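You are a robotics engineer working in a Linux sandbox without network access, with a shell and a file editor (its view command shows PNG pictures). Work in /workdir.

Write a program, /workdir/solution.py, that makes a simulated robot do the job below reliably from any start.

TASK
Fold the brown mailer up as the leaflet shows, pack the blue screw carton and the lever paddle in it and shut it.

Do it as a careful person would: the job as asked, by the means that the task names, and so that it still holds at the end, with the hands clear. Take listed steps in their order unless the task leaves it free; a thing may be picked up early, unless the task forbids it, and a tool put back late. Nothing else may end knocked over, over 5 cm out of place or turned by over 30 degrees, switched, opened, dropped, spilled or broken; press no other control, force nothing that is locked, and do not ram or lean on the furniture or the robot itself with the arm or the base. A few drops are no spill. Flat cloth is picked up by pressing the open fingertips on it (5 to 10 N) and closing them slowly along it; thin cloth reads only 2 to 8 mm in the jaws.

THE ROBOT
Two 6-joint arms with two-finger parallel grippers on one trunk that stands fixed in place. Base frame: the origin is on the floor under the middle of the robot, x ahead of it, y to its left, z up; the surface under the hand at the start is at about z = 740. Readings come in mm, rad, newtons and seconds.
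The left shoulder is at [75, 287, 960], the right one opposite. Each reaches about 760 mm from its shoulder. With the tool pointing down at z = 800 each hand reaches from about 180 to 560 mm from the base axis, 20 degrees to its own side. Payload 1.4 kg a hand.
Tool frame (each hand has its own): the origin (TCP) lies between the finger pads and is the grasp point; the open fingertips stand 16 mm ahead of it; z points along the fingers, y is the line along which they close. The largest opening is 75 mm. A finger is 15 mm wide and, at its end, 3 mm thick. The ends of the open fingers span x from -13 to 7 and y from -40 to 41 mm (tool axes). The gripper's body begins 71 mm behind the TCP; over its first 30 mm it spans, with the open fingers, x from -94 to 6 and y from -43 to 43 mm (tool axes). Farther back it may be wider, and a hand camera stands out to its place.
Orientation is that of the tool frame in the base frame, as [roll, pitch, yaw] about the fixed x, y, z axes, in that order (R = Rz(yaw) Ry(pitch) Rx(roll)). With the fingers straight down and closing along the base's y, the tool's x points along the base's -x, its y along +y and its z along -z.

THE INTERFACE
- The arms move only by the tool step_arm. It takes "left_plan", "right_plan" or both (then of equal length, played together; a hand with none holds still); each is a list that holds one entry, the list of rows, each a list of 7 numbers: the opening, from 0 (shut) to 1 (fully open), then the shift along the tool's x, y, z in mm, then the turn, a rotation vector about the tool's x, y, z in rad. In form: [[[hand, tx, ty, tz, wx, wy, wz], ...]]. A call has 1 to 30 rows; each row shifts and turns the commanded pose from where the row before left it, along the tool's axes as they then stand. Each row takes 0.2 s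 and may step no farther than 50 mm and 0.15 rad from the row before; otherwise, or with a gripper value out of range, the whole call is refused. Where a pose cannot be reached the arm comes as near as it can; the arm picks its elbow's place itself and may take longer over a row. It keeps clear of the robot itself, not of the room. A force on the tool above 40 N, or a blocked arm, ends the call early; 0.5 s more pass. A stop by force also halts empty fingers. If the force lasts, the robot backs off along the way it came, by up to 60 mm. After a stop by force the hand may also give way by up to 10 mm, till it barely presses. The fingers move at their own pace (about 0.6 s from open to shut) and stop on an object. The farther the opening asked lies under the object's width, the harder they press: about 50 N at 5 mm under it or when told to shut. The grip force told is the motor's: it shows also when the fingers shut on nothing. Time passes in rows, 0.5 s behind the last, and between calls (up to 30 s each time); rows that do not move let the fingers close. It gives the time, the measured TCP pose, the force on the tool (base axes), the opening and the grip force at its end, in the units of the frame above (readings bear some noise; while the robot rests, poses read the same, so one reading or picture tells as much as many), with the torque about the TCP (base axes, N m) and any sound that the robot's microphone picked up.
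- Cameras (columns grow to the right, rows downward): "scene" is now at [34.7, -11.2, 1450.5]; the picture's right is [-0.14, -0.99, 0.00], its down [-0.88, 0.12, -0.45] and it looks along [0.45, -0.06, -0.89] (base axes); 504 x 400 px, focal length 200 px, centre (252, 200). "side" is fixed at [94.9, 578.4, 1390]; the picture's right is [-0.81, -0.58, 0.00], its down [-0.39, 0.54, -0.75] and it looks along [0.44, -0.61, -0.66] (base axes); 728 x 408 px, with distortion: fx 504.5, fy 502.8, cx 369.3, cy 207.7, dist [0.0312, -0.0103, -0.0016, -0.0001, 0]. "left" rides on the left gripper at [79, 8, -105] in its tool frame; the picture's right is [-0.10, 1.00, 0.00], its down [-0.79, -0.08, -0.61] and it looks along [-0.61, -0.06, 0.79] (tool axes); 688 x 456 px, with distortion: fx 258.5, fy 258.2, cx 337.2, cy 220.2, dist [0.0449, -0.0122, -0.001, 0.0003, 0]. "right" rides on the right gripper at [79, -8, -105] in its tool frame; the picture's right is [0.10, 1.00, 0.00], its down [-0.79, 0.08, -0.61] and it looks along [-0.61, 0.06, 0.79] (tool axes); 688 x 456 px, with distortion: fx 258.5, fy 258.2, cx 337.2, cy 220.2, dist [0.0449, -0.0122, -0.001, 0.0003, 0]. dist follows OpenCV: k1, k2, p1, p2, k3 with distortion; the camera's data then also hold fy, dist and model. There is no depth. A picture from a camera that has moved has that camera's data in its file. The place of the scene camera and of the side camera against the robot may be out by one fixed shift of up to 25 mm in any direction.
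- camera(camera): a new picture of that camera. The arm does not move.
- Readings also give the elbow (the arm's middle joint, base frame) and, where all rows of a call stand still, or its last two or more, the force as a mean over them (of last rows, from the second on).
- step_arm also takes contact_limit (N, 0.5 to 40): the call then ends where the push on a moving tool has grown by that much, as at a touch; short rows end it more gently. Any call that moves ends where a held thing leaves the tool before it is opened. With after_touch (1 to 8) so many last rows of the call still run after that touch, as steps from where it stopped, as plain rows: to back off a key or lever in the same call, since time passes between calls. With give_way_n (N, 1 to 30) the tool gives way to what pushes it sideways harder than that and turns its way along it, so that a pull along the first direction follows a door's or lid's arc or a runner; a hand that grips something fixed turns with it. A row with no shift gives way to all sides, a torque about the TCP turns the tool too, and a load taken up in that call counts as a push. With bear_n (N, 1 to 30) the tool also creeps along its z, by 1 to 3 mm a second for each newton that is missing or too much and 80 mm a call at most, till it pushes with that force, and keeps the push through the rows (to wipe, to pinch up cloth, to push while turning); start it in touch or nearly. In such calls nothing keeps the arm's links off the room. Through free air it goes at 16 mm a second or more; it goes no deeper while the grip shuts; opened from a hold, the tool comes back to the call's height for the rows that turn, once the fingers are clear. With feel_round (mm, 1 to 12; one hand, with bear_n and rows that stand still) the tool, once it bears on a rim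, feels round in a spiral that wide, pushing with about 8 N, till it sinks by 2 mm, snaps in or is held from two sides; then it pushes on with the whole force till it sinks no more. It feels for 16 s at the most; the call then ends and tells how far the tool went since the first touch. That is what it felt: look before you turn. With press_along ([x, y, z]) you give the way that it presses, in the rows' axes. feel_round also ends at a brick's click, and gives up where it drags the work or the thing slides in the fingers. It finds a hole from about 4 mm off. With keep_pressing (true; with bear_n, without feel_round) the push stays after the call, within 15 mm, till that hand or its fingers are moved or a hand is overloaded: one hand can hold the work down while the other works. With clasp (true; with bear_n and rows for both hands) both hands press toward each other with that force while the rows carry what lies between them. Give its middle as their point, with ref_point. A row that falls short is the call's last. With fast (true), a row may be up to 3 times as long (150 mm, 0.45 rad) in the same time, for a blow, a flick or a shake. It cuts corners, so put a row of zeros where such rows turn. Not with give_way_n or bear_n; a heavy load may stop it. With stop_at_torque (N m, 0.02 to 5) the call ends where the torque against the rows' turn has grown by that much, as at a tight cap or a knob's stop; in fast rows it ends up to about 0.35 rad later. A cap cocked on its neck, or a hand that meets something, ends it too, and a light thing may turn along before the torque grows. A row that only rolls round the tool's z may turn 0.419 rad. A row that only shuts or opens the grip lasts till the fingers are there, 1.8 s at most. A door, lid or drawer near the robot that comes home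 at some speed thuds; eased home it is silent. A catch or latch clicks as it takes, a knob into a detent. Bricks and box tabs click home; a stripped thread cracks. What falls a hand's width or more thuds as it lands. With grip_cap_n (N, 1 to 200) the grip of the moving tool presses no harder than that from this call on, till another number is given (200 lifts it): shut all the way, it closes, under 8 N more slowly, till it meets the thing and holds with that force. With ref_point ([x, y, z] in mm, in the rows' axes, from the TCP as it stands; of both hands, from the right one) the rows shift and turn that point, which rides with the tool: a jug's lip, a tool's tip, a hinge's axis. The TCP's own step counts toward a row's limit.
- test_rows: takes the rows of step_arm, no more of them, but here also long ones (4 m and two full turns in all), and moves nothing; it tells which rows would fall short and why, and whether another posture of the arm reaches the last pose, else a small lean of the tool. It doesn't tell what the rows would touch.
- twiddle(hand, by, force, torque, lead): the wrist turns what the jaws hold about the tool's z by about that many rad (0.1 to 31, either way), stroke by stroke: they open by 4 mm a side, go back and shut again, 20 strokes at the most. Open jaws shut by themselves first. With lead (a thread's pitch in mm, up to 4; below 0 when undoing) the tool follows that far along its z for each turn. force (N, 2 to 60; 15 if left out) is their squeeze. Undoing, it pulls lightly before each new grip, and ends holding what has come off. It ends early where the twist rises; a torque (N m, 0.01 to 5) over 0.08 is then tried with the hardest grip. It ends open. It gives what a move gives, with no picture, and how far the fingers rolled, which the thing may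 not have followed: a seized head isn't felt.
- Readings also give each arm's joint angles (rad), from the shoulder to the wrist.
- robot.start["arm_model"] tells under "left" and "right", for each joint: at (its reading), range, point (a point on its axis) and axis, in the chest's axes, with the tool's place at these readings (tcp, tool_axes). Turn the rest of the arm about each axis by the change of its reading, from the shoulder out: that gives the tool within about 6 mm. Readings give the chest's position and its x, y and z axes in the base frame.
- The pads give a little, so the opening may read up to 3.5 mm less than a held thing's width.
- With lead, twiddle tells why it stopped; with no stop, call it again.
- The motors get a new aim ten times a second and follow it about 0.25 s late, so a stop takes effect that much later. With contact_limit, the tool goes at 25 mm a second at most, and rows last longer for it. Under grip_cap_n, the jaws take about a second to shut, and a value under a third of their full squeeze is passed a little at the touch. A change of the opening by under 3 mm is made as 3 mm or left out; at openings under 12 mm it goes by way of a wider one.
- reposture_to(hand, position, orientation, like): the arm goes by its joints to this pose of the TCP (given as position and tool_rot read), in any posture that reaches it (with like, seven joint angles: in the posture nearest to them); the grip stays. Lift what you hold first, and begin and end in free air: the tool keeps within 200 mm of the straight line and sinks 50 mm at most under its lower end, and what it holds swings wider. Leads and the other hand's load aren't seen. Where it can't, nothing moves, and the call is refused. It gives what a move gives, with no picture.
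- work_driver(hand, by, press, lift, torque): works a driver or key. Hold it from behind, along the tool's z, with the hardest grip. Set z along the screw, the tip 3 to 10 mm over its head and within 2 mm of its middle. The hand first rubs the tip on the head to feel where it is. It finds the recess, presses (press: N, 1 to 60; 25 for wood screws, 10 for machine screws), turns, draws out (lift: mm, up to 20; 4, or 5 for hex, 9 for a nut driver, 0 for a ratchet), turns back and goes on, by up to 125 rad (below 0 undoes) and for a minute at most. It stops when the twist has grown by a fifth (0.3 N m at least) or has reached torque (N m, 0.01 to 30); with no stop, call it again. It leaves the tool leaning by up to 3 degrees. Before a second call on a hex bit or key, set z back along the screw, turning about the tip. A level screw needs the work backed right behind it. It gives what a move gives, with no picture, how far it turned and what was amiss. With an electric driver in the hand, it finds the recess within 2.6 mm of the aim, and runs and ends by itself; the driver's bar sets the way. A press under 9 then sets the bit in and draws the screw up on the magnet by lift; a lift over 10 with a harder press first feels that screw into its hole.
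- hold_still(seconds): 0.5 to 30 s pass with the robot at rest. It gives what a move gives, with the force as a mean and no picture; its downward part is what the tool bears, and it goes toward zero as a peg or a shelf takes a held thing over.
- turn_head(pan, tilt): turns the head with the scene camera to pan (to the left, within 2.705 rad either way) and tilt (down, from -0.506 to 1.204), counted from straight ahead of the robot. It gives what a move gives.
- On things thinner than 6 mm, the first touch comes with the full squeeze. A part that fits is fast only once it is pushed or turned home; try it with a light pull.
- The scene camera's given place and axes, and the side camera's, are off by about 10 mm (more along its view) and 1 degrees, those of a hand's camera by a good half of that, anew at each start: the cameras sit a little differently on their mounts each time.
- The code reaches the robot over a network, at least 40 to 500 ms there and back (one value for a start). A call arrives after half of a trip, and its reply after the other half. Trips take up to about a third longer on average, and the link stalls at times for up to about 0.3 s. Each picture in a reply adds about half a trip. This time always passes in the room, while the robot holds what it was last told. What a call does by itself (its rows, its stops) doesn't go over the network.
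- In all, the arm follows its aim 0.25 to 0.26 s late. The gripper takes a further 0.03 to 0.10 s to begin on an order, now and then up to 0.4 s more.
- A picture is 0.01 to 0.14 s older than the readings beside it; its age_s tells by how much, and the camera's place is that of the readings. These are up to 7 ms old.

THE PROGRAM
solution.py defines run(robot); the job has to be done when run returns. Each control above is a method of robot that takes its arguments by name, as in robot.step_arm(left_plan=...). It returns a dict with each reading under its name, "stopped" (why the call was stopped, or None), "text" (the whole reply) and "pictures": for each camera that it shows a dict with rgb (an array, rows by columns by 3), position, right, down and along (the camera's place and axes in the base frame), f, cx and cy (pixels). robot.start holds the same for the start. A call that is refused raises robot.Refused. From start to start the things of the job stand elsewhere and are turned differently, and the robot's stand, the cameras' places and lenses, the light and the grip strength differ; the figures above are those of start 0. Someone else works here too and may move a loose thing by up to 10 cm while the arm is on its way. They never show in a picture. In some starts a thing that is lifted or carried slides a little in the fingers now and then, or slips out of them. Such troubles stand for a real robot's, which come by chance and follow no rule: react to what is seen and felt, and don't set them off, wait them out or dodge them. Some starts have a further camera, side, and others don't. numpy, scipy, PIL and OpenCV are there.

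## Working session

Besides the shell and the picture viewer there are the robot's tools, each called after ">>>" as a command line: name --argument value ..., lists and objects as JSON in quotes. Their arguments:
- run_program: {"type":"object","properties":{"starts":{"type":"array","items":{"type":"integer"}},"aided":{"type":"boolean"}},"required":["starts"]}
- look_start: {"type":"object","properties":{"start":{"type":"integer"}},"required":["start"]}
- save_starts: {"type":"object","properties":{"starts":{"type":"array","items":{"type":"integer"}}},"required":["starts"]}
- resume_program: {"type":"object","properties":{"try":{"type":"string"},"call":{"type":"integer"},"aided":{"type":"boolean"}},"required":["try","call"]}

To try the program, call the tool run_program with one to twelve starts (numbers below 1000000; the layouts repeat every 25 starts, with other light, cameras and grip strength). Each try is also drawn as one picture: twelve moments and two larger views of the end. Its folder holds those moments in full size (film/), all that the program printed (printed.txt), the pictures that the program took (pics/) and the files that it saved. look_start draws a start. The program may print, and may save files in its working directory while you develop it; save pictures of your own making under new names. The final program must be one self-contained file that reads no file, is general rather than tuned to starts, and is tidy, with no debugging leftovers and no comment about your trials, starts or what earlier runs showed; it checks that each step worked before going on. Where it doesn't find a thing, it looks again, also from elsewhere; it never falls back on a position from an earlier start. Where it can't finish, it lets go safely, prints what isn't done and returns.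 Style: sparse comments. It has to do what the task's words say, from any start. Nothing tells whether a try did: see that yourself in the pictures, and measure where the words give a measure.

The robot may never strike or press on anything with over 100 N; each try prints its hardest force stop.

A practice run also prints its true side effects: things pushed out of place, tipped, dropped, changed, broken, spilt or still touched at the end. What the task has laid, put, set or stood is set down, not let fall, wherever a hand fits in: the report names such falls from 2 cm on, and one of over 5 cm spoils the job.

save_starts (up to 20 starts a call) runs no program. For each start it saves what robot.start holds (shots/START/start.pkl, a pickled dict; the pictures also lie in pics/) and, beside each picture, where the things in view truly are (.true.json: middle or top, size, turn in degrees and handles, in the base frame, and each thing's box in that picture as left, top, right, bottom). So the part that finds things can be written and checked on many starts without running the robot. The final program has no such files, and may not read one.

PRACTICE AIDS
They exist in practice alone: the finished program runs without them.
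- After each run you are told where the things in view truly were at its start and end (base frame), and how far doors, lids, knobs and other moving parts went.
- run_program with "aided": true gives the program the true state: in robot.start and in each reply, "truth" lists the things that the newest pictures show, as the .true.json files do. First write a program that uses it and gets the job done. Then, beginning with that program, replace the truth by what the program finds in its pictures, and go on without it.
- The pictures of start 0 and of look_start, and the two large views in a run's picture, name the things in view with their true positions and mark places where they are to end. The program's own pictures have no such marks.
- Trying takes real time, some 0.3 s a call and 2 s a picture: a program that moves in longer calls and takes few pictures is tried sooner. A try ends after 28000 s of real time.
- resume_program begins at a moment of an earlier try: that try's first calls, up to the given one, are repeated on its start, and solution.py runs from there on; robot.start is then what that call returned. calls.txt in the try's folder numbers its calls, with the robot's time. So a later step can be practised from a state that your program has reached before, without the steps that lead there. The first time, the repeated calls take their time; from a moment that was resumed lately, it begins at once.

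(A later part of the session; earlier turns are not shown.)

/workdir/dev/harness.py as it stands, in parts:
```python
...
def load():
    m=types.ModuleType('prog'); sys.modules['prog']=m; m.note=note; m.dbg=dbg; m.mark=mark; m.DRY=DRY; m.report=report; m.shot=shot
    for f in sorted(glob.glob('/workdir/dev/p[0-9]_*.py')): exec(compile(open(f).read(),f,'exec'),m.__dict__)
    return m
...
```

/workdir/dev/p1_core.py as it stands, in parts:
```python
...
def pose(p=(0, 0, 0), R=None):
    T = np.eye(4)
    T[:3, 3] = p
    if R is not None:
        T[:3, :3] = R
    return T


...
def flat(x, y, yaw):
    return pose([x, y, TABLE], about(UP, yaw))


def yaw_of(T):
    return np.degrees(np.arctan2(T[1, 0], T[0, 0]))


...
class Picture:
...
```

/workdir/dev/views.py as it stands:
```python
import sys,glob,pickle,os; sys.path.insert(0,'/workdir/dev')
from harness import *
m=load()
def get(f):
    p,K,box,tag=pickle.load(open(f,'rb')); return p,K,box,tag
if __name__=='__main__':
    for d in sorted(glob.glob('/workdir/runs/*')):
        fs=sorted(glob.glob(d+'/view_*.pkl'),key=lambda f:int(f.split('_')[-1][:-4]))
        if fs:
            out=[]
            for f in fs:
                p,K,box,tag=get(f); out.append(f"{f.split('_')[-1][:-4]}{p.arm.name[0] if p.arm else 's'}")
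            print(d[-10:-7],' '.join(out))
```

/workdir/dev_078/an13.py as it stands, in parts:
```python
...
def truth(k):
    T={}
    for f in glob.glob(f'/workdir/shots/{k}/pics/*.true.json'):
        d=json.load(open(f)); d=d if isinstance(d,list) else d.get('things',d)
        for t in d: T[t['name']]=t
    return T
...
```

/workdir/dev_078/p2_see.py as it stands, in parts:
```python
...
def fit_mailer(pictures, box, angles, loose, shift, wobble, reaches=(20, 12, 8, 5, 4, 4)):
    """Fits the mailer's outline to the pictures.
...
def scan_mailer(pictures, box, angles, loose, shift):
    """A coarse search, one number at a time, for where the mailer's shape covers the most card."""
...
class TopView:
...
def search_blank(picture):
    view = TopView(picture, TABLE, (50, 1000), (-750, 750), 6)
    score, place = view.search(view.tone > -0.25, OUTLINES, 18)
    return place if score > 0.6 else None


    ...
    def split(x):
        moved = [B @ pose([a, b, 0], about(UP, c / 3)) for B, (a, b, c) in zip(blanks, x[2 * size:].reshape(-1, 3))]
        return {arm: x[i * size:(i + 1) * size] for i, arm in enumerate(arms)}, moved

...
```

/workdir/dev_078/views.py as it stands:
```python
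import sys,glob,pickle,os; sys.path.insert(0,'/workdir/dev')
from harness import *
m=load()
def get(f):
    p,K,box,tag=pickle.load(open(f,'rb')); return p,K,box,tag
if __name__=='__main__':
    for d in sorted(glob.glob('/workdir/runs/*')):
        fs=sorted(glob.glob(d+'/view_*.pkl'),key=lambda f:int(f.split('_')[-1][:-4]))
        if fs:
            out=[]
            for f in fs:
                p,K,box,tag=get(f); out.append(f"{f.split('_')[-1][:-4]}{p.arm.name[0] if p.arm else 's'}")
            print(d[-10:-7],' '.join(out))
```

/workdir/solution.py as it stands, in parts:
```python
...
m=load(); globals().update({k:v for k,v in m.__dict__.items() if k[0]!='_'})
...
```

>>> run_program --starts '[3,10]' --aided true

```text
start 3: the program ran to its end; ended at 180 s after 101 calls; force stops 1, the hardest at 40 N; side effects: none; picture: runs/079_start3/film.png
truly, at the start (base frame, mm): brown mailer middle [449.0, -89.0, 741.0], turned -79.0 degrees; blue screw carton middle [570.0, 259.0, 750.0], turned 81.0 degrees; brown mailer inside top [453.0, -88.0, 743.0], turned -79.0 degrees; lever paddle middle [362.0, -327.0, 748.0], turned 29.0 degrees; brown mailer right front ear middle [384.0, -218.0, 741.0], turned to -0.0 degrees (shut 90.0, open 0.0); brown mailer front wall middle [361.0, -105.0, 741.0], turned to 0.0 degrees (shut 90.0, open 0.0); brown mailer right outer wall middle [472.0, -213.0, 741.0], turned to -0.0 degrees (shut 90.0, open 0.0); brown mailer right wall top middle [478.0, -248.0, 741.0], turned to 0.0 degrees (shut 90.0, open 0.0); brown mailer right inner wall middle [485.0, -283.0, 741.0], turned to 0.0 degrees (shut 90.0, open 0.0); brown mailer left front ear middle [341.0, 8.0, 741.0], turned to -0.0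 degrees (shut 90.0, open 0.0); brown mailer right back ear middle [556.0, -186.0, 741.0], turned to 0.0 degrees (shut 90.0, open 0.0); brown mailer back wall middle [536.0, -73.0, 741.0], turned to -0.0 degrees (shut 90.0, open 0.0); brown mailer left outer wall middle [425.0, 35.0, 741.0], turned to -0.0 degrees (shut 90.0, open 0.0); brown mailer left wall top middle [419.0, 70.0, 741.0], turned to 0.0 degrees (shut 90.0, open 0.0); brown mailer right lid wing middle [642.0, -161.0, 741.0], turned to 0.0 degrees (shut 90.0, open 0.0); brown mailer left back ear middle [514.0, 40.0, 741.0], turned to 0.0 degrees (shut 90.0, open 0.0)
truly, at the end (base frame, mm): brown mailer middle [473.0, -87.0, 742.0], turned -76.0 degrees; blue screw carton middle [570.0, 259.0, 750.0], turned 81.0 degrees; brown mailer inside top [477.0, -86.0, 743.0], turned -76.0 degrees; lever paddle middle [399.0, -464.0, 748.0], turned -1.0 degrees; brown mailer right front ear middle [416.0, -219.0, 749.0], turned to 0.0 degrees (shut 90.0, open 0.0); brown mailer right inner wall middle [520.0, -278.0, 742.0], turned to -0.0 degrees (shut 90.0, open 0.0); brown mailer right wall top middle [511.0, -244.0, 742.0], turned to -0.0 degrees (shut 90.0, open 0.0); brown mailer right outer wall middle [503.0, -209.0, 742.0], turned to 0.4 degrees (shut 90.0, open 0.0); brown mailer front wall middle [387.0, -108.0, 749.0], turned to 13.1 degrees (shut 90.0, open 0.0); brown mailer left inner wall middle [426.0, 105.0, 743.0], turned to -0.0 degrees (shut 90.0, open 0.0)
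truly, parts that move: brown mailer right front ear turns from 90 (shut) to 0 (open) degrees: -0 at the start, -0 to -0 on the way, 0 at the end; brown mailer front wall turns from 90 (shut) to 0 (open) degrees: 0 at the start, 0 to 37.9 on the way, 13.1 at the end; brown mailer right outer wall turns from 90 (shut) to 0 (open) degrees: -0 at the start, -0 to 0.7 on the way, 0.4 at the end; brown mailer right wall top turns from 90 (shut) to 0 (open) degrees: 0 at the start, 0 to 0 on the way, -0 at the end; brown mailer right inner wall turns from 90 (shut) to 0 (open) degrees: 0 at the start, 0 to 0 on the way, -0 at the end; brown mailer left front ear turns from 90 (shut) to 0 (open) degrees: -0 at the start, -0 to 0.1 on the way, 0.1 at the end; brown mailer right back ear turns from 90 (shut) to 0 (open) degrees: 0 at the start, 0 to 0 on the way, 0 at the end; brown mailer back wall turns from 90 (shut) to 0 (open) degrees: -0 at the start, -0.5 to -0 on the way, -0 at the end

start 10: the program ran to its end; ended at 182 s after 120 calls; force stops 0; side effects: none; picture: runs/079_start10/film.png
truly, at the start (base frame, mm): brown mailer middle [544.0, -71.0, 741.0], turned 136.0 degrees; blue screw carton middle [516.0, 201.0, 750.0], turned 173.0 degrees; brown mailer inside top [541.0, -74.0, 743.0], turned 136.0 degrees; lever paddle middle [454.0, -538.0, 748.0], turned -157.0 degrees; brown mailer tuck flap middle [363.0, -258.0, 741.0], turned to -0.0 degrees (shut 90.0, open 0.0); brown mailer left lid wing middle [497.0, -272.0, 741.0], turned to 0.0 degrees (shut 90.0, open 0.0)
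truly, at the end (base frame, mm): brown mailer middle [544.0, -71.0, 741.0], turned 136.0 degrees; blue screw carton middle [516.0, 201.0, 750.0], turned 173.0 degrees; brown mailer inside top [541.0, -74.0, 743.0], turned 136.0 degrees; lever paddle middle [454.0, -538.0, 748.0], turned -157.0 degrees; brown mailer tuck flap middle [363.0, -258.0, 741.0], turned to -0.0 degrees (shut 90.0, open 0.0); brown mailer left lid wing middle [497.0, -272.0, 741.0], turned to 0.0 degrees (shut 90.0, open 0.0); brown mailer lid middle [421.0, -198.0, 741.0], turned to -0.0 degrees (shut 90.0, open 0.0); brown mailer right lid wing middle [345.0, -124.0, 741.0], turned to 0.0 degrees (shut 90.0, open 0.0); brown mailer left back ear middle [566.0, -214.0, 741.0], turned to 0.0 degrees (shut 90.0, open 0.0); brown mailer back wall middle [482.0, -135.0, 741.0], turned to -0.0 degrees (shut 90.0, open 0.0)
truly, parts that move: brown mailer tuck flap turns from 90 (shut) to 0 (open) degrees: -0 at the start, -0 to -0 on the way, -0 at the end; brown mailer left lid wing turns from 90 (shut) to 0 (open) degrees: 0 at the start, 0 to 0 on the way, 0 at the end; brown mailer lid turns from 90 (shut) to 0 (open) degrees: -0 at the start, -0 to -0 on the way, -0 at the end; brown mailer right lid wing turns from 90 (shut) to 0 (open) degrees: 0 at the start, 0 to 0 on the way, 0 at the end; brown mailer left back ear turns from 90 (shut) to 0 (open) degrees: 0 at the start, 0 to 0 on the way, 0 at the end; brown mailer back wall turns from 90 (shut) to 0 (open) degrees: -0 at the start, -0 to -0 on the way, -0 at the end; brown mailer right wall top turns from 90 (shut) to 0 (open) degrees: 0 at the start, 0 to 0 on the way, 0 at the end; brown mailer right inner wall turns from 90 (shut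) to 0 (open) degrees: 0 at the start, 0 to 0 on the way, 0 at the end
```

```bash
cd /workdir; python b.py 2; python b.py 79_3 2 170; python b.py 79_10 -1-2 170 2>/dev/null; tail -22 runs/079_start10/log.txt | cut -c1-200
```

```text
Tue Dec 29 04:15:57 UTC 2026
079_start10 
  ~~~~~~~~~~~^^
  File "/workdir/dev/p3_scout.py", line 107, in calibrate
  raise Failed("the hands' cameras get no steady view of the flat mailer")
  prog.Failed: the hands' cameras get no steady view of the flat mailer

079_start3 [0@68] [1@94] 
  FAILED lift the front wall no hand reaches the front wall
 
  FAILED lift the front wall no hand reaches the front wall
 
  FAILED lift the front wall no hand reaches the front wall
 
  ~~~~~~~~^^^^^^^
  File "/workdir/dev/p5_job.py", line 636, in ensure
  raise Failed(f"could not {what}")
  prog.Failed: could not lift the front wall

== lift the front wall call 62 t 93.5
#64 obs err [-0.2  0.2] -0.1 moved [-0.2  0.2] -0.1 share 82  | 
#72 stroke | box -2 -4 0 | front=6 | tip 11 -2 11 off -18 -2 -12 F -7 4 -16 o26 g0
  [ 75 STOP row 8 (left hand): the force on the tool passed its limit a forces before [-10.1, 5.2, 22.8] [1.1, -0.2, -2.0] after [9.0, -3.8, 1.0] [-0.2, -0.3, 0.0] ]
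#76 stroke | box -4 -1 1 | front=10 | tip 13 -4 12 off -12 -4 -15 F -41 22 -12 o14 g0
#79 stroke | box 3 24 3 | front=38 | tip 7 4 22 off -15 4 -1 F -41 22 -21 o58 g7
#83 obs err [-0.5  0.1] 0.1 moved [ 2.2 23.9] 3.2 share 96 front:13/13 | front=13
== lift the front wall call 83 t 138.2
FAILED lift the front wall no hand reaches the front wall
#89 obs err [-0.4  0.2] 0.2 moved [0.1 0.1] 0.0 share 96 front:13/13 | 
== lift the front wall call 89 t 152.0
FAILED lift the front wall no hand reaches the front wall
#95 obs err [-0.5  0.2] 0.1 moved [-0. -0.] -0.0 share 96 front:13/13 | 
== lift the front wall call 95 t 165.9
FAILED lift the front wall no hand reaches the front wall
#101 obs err [-0.4  0.2] 0.2 moved [0.1 0. ] 0.0 share 96 front:13/13 | 
Traceback (most recent call last):
  File "/workdir/dev/harness.py", line 71, in run
    try: f(robot)
         ~^^^^^^^
  File "solution.py", line 6, in run
    j=begin(robot,m); go(j)
                      ~~^^^
  File "/workdir/dev/harness.py", line 118, in go
    note('STEP',k); j.ensure(*step)
                    ~~~~~~~~^^^^^^^
  File "/workdir/dev/p5_job.py", line 636, in ensure
    raise Failed(f"could not {what}")
prog.Failed: could not lift the front wall

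== end call 101 t 179.4

#42 obs err [-12.  -41.1] 0.7 moved [ 0. -0.] 0.0 share 85  | 
#81 obs err [-12.  -41.1] 0.7 moved [0.  0.1] 0.0 share 87  | 
#120 obs err [-12.  -41.1] 0.7 moved [ 0. -0.] 0.0 share 86  | 
Traceback (most recent call last):
  File "/workdir/dev/harness.py", line 71, in run
    try: f(robot)
         ~^^^^^^^
  File "solution.py", line 6, in run
    j=begin(robot,m); go(j)
                      ~~^^^
  File "/workdir/dev/harness.py", line 115, in go
    if first<0: j.find_blank(); j.calibrate(); gauge(j); mark(j,'cal')
                                ~~~~~~~~~~~^^
  File "/workdir/dev/p3_scout.py", line 107, in calibrate
    raise Failed("the hands' cameras get no steady view of the flat mailer")
prog.Failed: the hands' cameras get no steady view of the flat mailer

== end call 120 t 180.6
real s 138.8 {'step_arm': array([ 61.,  85., 180.]), 'turn_head': array([1., 1., 1.]), 'camera': array([58., 41.,  0.])}
```

```bash
cd /workdir; grep -E "^(lift|calib|gauge)" runs/079_start3/log.txt | cut -c1-400; sed -n 64,74p runs/079_start3/calls.txt | cut -c1-220; ls runs/079_start3/ runs/079_start3/film | head -50 | tr '\n' ' '; ls runs/079_start10/pics | head -50 | tr '\n' ' '
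```

```text
calibration [1.5 0.7 0.7 0.6 0.5 0.5 0.6 0.4 0.4 0.6 1.1 0.5 0.7 0.5 0.5] [  3.5  -0.5   2.7   8.6   0.5  -0.4  -2.8   9.3   8.6  24.4  20.4 -35.1   6.7  -8.9   5.9   9.2  -4.8  -5.3   2.1   2.6  -1. ] [ -3.5   0.5   0.5  -7.8   3.6   0.4   5.5  -8.2  15.1 -22.    0.5  11.7  -2.3  -1.9  -2.6 -14.7  -2.5  -1.6   1.7   1.1  -0.3]
gauge [-2.6  3.3] 0.1 edge 287.0
lift 35 15.8
64 99.8 s camera
65 101.9 s step_arm
66 103.0 s step_arm
67 104.0 s step_arm
68 105.4 s step_arm
69 106.6 s step_arm
70 107.6 s step_arm
71 109.0 s step_arm
72 113.0 s step_arm
73 115.6 s step_arm
74 117.0 s step_arm
runs/079_start3/: calls.txt ck_101.pkl ck_43.pkl ck_45.pkl ck_62.pkl ck_83.pkl ck_89.pkl ck_95.pkl film film.png log.txt obs_101.pkl obs_42.pkl obs_64.pkl obs_83.pkl obs_89.pkl obs_95.pkl pics printed.txt sheet0.jpg solution.py  runs/079_start3/film: 00_0s.png 01_15s.png 02_34s.png 03_51s.png 04_66s.png 05_75s.png 06_94s.png 07_105s.png 08_125s.png 09_148s.png 10_166s.png 11_180s.png 000_left.json 000_left.png 000_right.json 000_right.png 000_scene.json 000_scene.png 000_side.json 000_side.png 003_scene.json 003_scene.png 005_left.json 005_left.png 008_left.json 008_left.png 010_left.json 010_left.png 013_left.json 013_left.png 015_left.json 015_left.png 018_left.json 018_left.png 020_left.json 020_left.png 022_left.json 022_left.png 025_left.json 025_left.png 029_right.json 029_right.png 032_right.json 032_right.png 034_right.json 034_right.png 037_right.json 037_right.png 039_right.json 039_right.png 042_right.json 042_right.png 044_right.json 044_right.png 046_right.json 046_right.png 049_right.json 049_right.png 051_scene.json 051_scene.png 053_left.json 053_left.png 
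```

```bash
cd /workdir; cat > dev/an20.py <<'EOF'
import sys,glob,pickle,json,cv2; sys.path.insert(0,'/workdir/dev')
import harness,numpy as np; m=harness.load()
d='/workdir/runs/079_start10'; j,n=pickle.load(open(d+'/ck_120.pkl','rb')); ims=[]
true=m.flat(544,-71,136)
for f in sorted(glob.glob(d+'/pics/*.json'))[4:]:
    if 'true' in f or 'scene' in f or 'side' in f: continue
    D=json.load(open(f)); D['rgb']=cv2.imread(f[:-5]+'.png')[:,:,::-1]; p=m.Picture(D); p.arm=j.left if 'left' in f else j.right
    blank=m.scan_mailer([p],j.box,{}, {},25)[0]; fit=m.fit_mailer([p],blank,{}, {},0,[15],(30,20,12,8,4,3,3))
    E=m.inv(true)@blank; print(f[-14:],round(fit.share,2),E[:2,3],round(m.yaw_of(E)),p.place[:3,3]); ims.append(cv2.resize(p.rgb,(344,228)))
    if len(ims)==18: break
cv2.imwrite('/workdir/v/s.jpg',np.vstack([np.hstack(ims[i:i+3]) for i in (0,3,6,9,12,15)])[:,:,::-1],[1,80])
EOF
python dev/an20.py
```

```text
/005_left.json 0.85 [-9.   5.3] 1 [ 367.   108.  1001.3]
/008_left.json 0.53 [-26.8   1.6] 1 [412.7  54.3 968.1]
/010_left.json 0.54 [-30.3  -5.6] 2 [ 386.4 -116.6  967.2]
/013_left.json 0.19 [-87.1 -34.9] -8 [370.4 -57.9 866. ]
/015_left.json 0.1 [-102.1   25.6] -26 [412.   68.  927.7]
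/018_left.json 0.63 [-19.7   5.2] 1 [437.1  43.1 997. ]
/020_left.json 0.09 [-69.9  26. ] -24 [574.  140.3 936. ]
/022_left.json 0.63 [-16.2   8.8] 1 [395.8 137.5 871. ]
/025_left.json 0.47 [-69.8  11.8] 1 [402.3   4.8 917.8]
029_right.json 0.65 [-16.   -1.9] -3 [ 388.4 -223.7 1012. ]
032_right.json 0.48 [-37.3 -12.9] -10 [ 429.8 -188.1  978.2]
034_right.json 0.56 [-15.9  -9. ] -6 [442.2  -4.3 972.3]
037_right.json 0.16 [-47.7 -45.1] 6 [382.9 -56.6 879. ]
039_right.json 0.11 [  -3.8 -130.3] 8 [ 426.8 -192.3  952.7]
042_right.json 0.51 [-15.8 -19.7] -5 [ 445.4 -170.2 1004.8]
044_right.json 0.59 [ 5.4 -5.2] 1 [ 529.9 -306.5  932.9]
046_right.json 0.22 [  9.9 -80.2] 1 [ 365.9 -267.3  868.5]
049_right.json 0.1 [-22.3 -77. ] -19 [ 410.9 -139.3  928.6]
```

View /workdir/v/s.jpg

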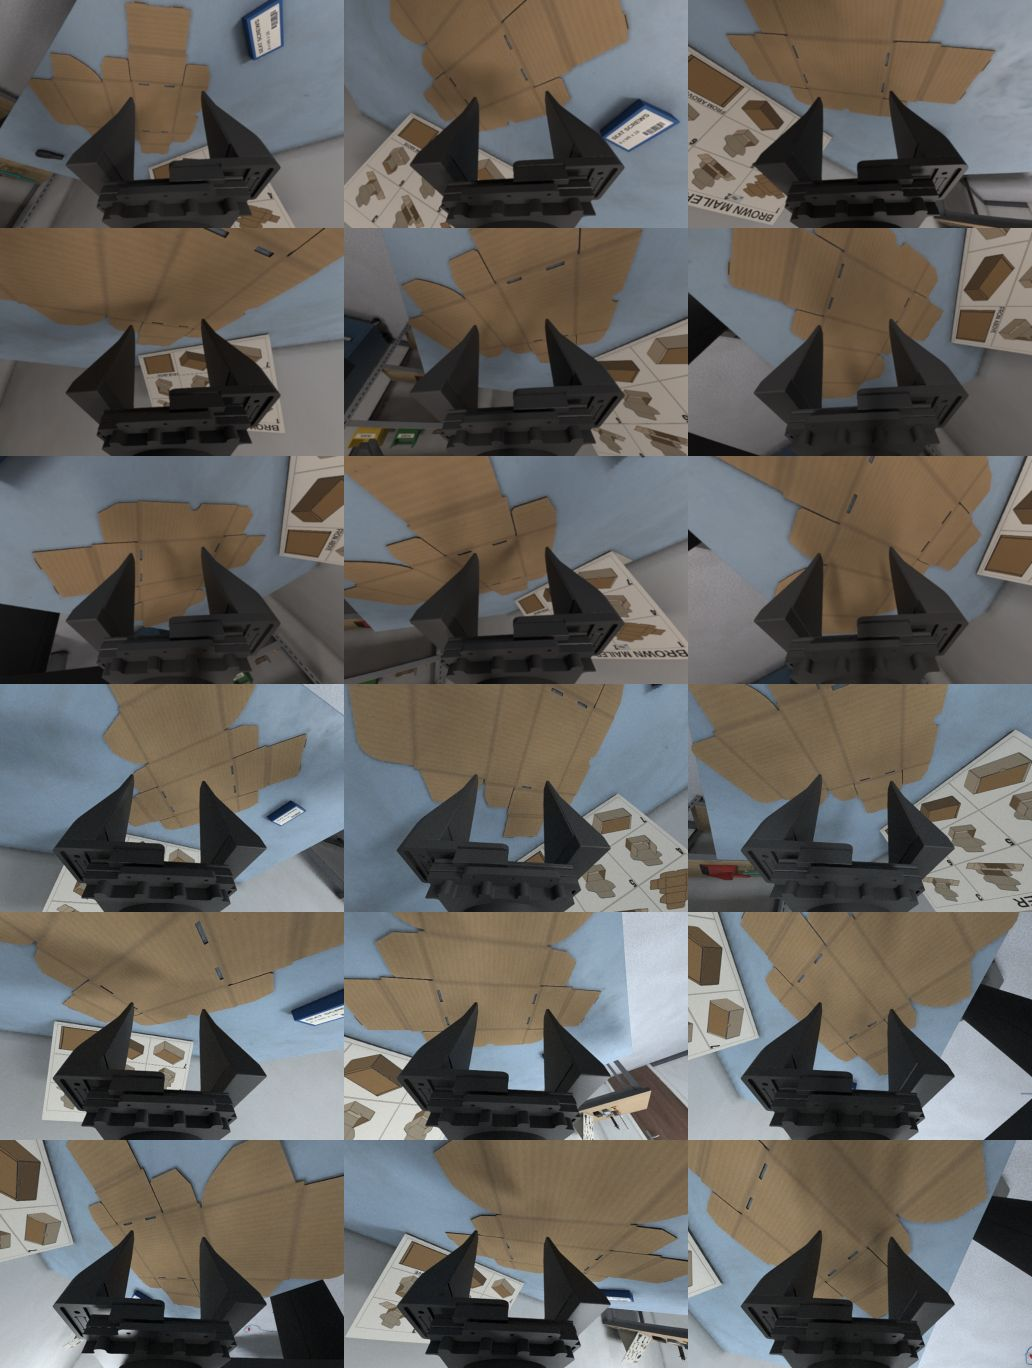

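```bash
cd /workdir; cat > dev/an20.py <<'EOF'
import sys,glob,pickle,json,cv2,time; sys.path.insert(0,'/workdir/dev')
from an13 import *
for d in ('079_start10','079_start3','078_start2','078_start7','077_start4','077_start0'):
  k=int(d.split('start')[1]); d='/workdir/runs/'+d; j,n=pickle.load(open(sorted(glob.glob(d+'/ck_*.pkl'))[0],'rb')); P=[]
  b=truth(k)['brown mailer']; true=flat(*b['centre'][:2],b['yaw'])
  for f in sorted(glob.glob(d+'/pics/*.json')):
    if 'true' in f or 'scene' in f or 'side' in f or '/000_' in f: continue
    D=json.load(open(f)); D['rgb']=cv2.imread(f[:-5]+'.png')[:,:,::-1]; p=Picture(D); p.arm=j.left if 'left' in f else j.right; P.append(p)
    if len(P)==18: break
  t=time.time()
  for Q in (P[:9],P[9:]):
    blank=scan_mailer(Q,true@pose([-12,-41,0]),{}, {},25)[0]; E=inv(true)@blank
    print(k,E[:2,3],round(yaw_of(E)),[round(100*fit_mailer([p],blank,{}, {},0,[15],(30,20,12,8,4,3,3)).share) for p in Q],round(time.time()-t))
EOF
python dev/an20.py
```

```text
10 [-22.7   5.4] 0 [85, 53, 54, 48, 64, 62, 73, 63, 48] 1
10 [ -8.4 -12.4] -4 [65, 48, 56, 44, 55, 52, 59, 56, 33] 2
3 [45.1  9. ] 5 [71, 72, 61, 56, 70, 74, 76, 80, 43] 1
3 [-4.9 -1.7] 0 [80, 58, 61, 53, 61, 59, 68, 75, 41] 1
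2 [27.3 12.6] 5 [68, 60, 59, 56, 60, 64, 79, 74, 40] 1
2 [-12.   16.1] -4 [79, 58, 57, 57, 47, 60, 70, 59, 28] 1
7 [ 16.6 -19.6] 0 [81, 59, 59, 52, 51, 59, 55, 79, 46] 1
7 [73.7 19.7] 23 [13, 16, 10, 26, 11, 13, 48, 20, 11] 1
4 [9.4 9. ] 2 [82, 56, 53, 47, 60, 60, 69, 64, 49] 1
4 [-29.9  -5.3] -4 [71, 57, 57, 55, 60, 69, 70, 62, 47] 1
0 [27.3  1.9] 0 [72, 63, 63, 59, 55, 67, 72, 77, 38] 1
0 [-87.   37.6] -32 [9, 9, 8, 13, 6, 7, 10, 10, 9] 1
```

```bash
cd /workdir; python - <<'EOF'
s=open('dev/an20.py').read()
s=s[:s.index("    blank=scan_mailer(Q")]+'''    blank=search_blank(Q[0]); E=inv(true)@blank; blank=fit_mailer(Q[:1],blank,{}, {},20,[0]).box
    print(k,E[:2,3],round(yaw_of(E)),[[round(100*fit_mailer([p],B,{}, {},0,[15],(30,20,12,8,4,3,3)).share) for B in (blank,scan_mailer([p],blank,{}, {},8)[0])] for p in Q],round(time.time()-t))
'''
open('dev/an20.py','w').write(s)
EOF
python dev/an20.py
```

```text
Traceback (most recent call last):
  File "/workdir/dev/an20.py", line 12, in <module>
    blank=search_blank(Q[0]); E=inv(true)@blank; blank=fit_mailer(Q[:1],blank,{}, {},20,[0]).box
                                ~~~~~~~~~^~~~~~
ValueError: matmul: Input operand 1 does not have enough dimensions (has 0, gufunc core with signature (n?,k),(k,m?)->(n?,m?) requires 1)
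```

```bash
cd /workdir; sed -i 's/blank=search_blank(Q\[0\])/blank=scan_mailer(Q[:1],true@pose([-12,-41,0]),{}, {},25)[0]/' dev/an20.py; python dev/an20.py | tr -d ','
```

```text
10 [-22.7  19.7] -4 [[85 85] [53 53] [54 54] [48 19] [64 64] [62 62] [74 74] [63 63] [48 48]] 1
10 [-8.4 -8.9] -2 [[65 65] [48 48] [56 56] [44 20] [55 55] [52 52] [59 59] [56 56] [33 13]] 3
3 [27.3 -1.7] 0 [[71 71] [72 72] [61 61] [56 56] [69 69] [74 74] [76 76] [80 80] [43 43]] 1
3 [-4.9 -5.3] 0 [[80 80] [58 58] [61 61] [53 53] [61 61] [59 59] [68 68] [75 75] [41 41]] 3
2 [9.4 5.4] 4 [[68 68] [60 60] [59 59] [56 16] [60 60] [63 63] [79 79] [74 74] [41 40]] 1
2 [5.9 9. ] -2 [[79 79] [58 58] [57 57] [57 17] [47 47] [59 59] [70 70] [59 59] [28 28]] 3
7 [ 5.9 -8.9] 0 [[81 81] [59 59] [59 59] [51 52] [51 51] [59 59] [57 56] [79 80] [46 46]] 1
7 [9.4 5.4] 4 [[76 77] [51 50] [53 53] [56 56] [40 40] [63 63] [67 67] [62 62] [37 37]] 3
4 [13.  9.] 2 [[81 82] [56 56] [53 53] [48 47] [60 60] [60 60] [69 69] [64 64] [49 49]] 1
4 [-29.9   1.9] -2 [[71 72] [57 57] [57 57] [55 55] [60 60] [69 69] [70 70] [62 62] [47 47]] 3
0 [20.1  1.9] -4 [[73 72] [63 63] [63 63] [59 59] [55 55] [68 68] [72 72] [77 77] [38 38]] 1
0 [-72.7  26.9] -29 [[8 9] [8 8] [6 7] [12 16] [7 8] [7 6] [10 8] [9 10] [8 10]] 3
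```

```bash
cd /workdir; python - <<'EOF'
s=open('dev/an20.py').read()
s=s[:s.index("    blank=scan_mailer(Q")]+'''    F=[fit_mailer(Q[:1],true@pose([-12+x,-41+y,0]),{}, {},20,[0],(30,20,12,8,4)) for x in (-40,0,40) for y in (-40,0,40)]; blank=max(F,key=lambda f:f.share).box
    print(k,[round(100*f.share) for f in F],[round(100*fit_mailer([p],blank,{}, {},0,[15],(30,20,12,8,4,3,3)).share) for p in Q],round(time.time()-t))
'''
open('dev/an20.py','w').write(s)
EOF
python dev/an20.py | tr -d ','
```

```text
10 [6 21 44 6 44 44 8 4 44] [85 53 54 48 64 62 73 63 48] 1
10 [4 5 43 5 43 43 3 37 42] [65 48 56 44 55 51 59 56 33] 2
3 [7 7 14 7 7 21 5 4 21] [71 72 61 56 70 74 76 80 43] 1
3 [6 19 34 19 34 34 17 34 34] [80 58 61 53 61 59 68 75 41] 1
2 [8 5 39 6 39 39 5 39 39] [68 60 59 56 60 63 79 74 41] 1
2 [7 6 38 3 37 38 5 38 38] [79 58 57 57 47 59 70 59 28] 1
7 [9 23 21 3 23 23 5 23 21] [81 59 59 51 51 59 56 79 46] 1
7 [6 44 44 6 44 44 7 43 44] [77 50 53 57 40 63 67 62 37] 1
4 [8 7 13 5 30 31 6 31 31] [81 56 53 47 60 60 69 65 49] 1
4 [2 3 33 4 33 33 7 8 33] [71 57 57 55 60 69 70 62 47] 1
0 [7 7 29 6 3 29 5 29 29] [72 63 63 59 55 68 73 77 38] 1
0 [5 6 17 6 30 30 6 7 30] [83 56 52 50 57 61 69 78 36] 1
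```

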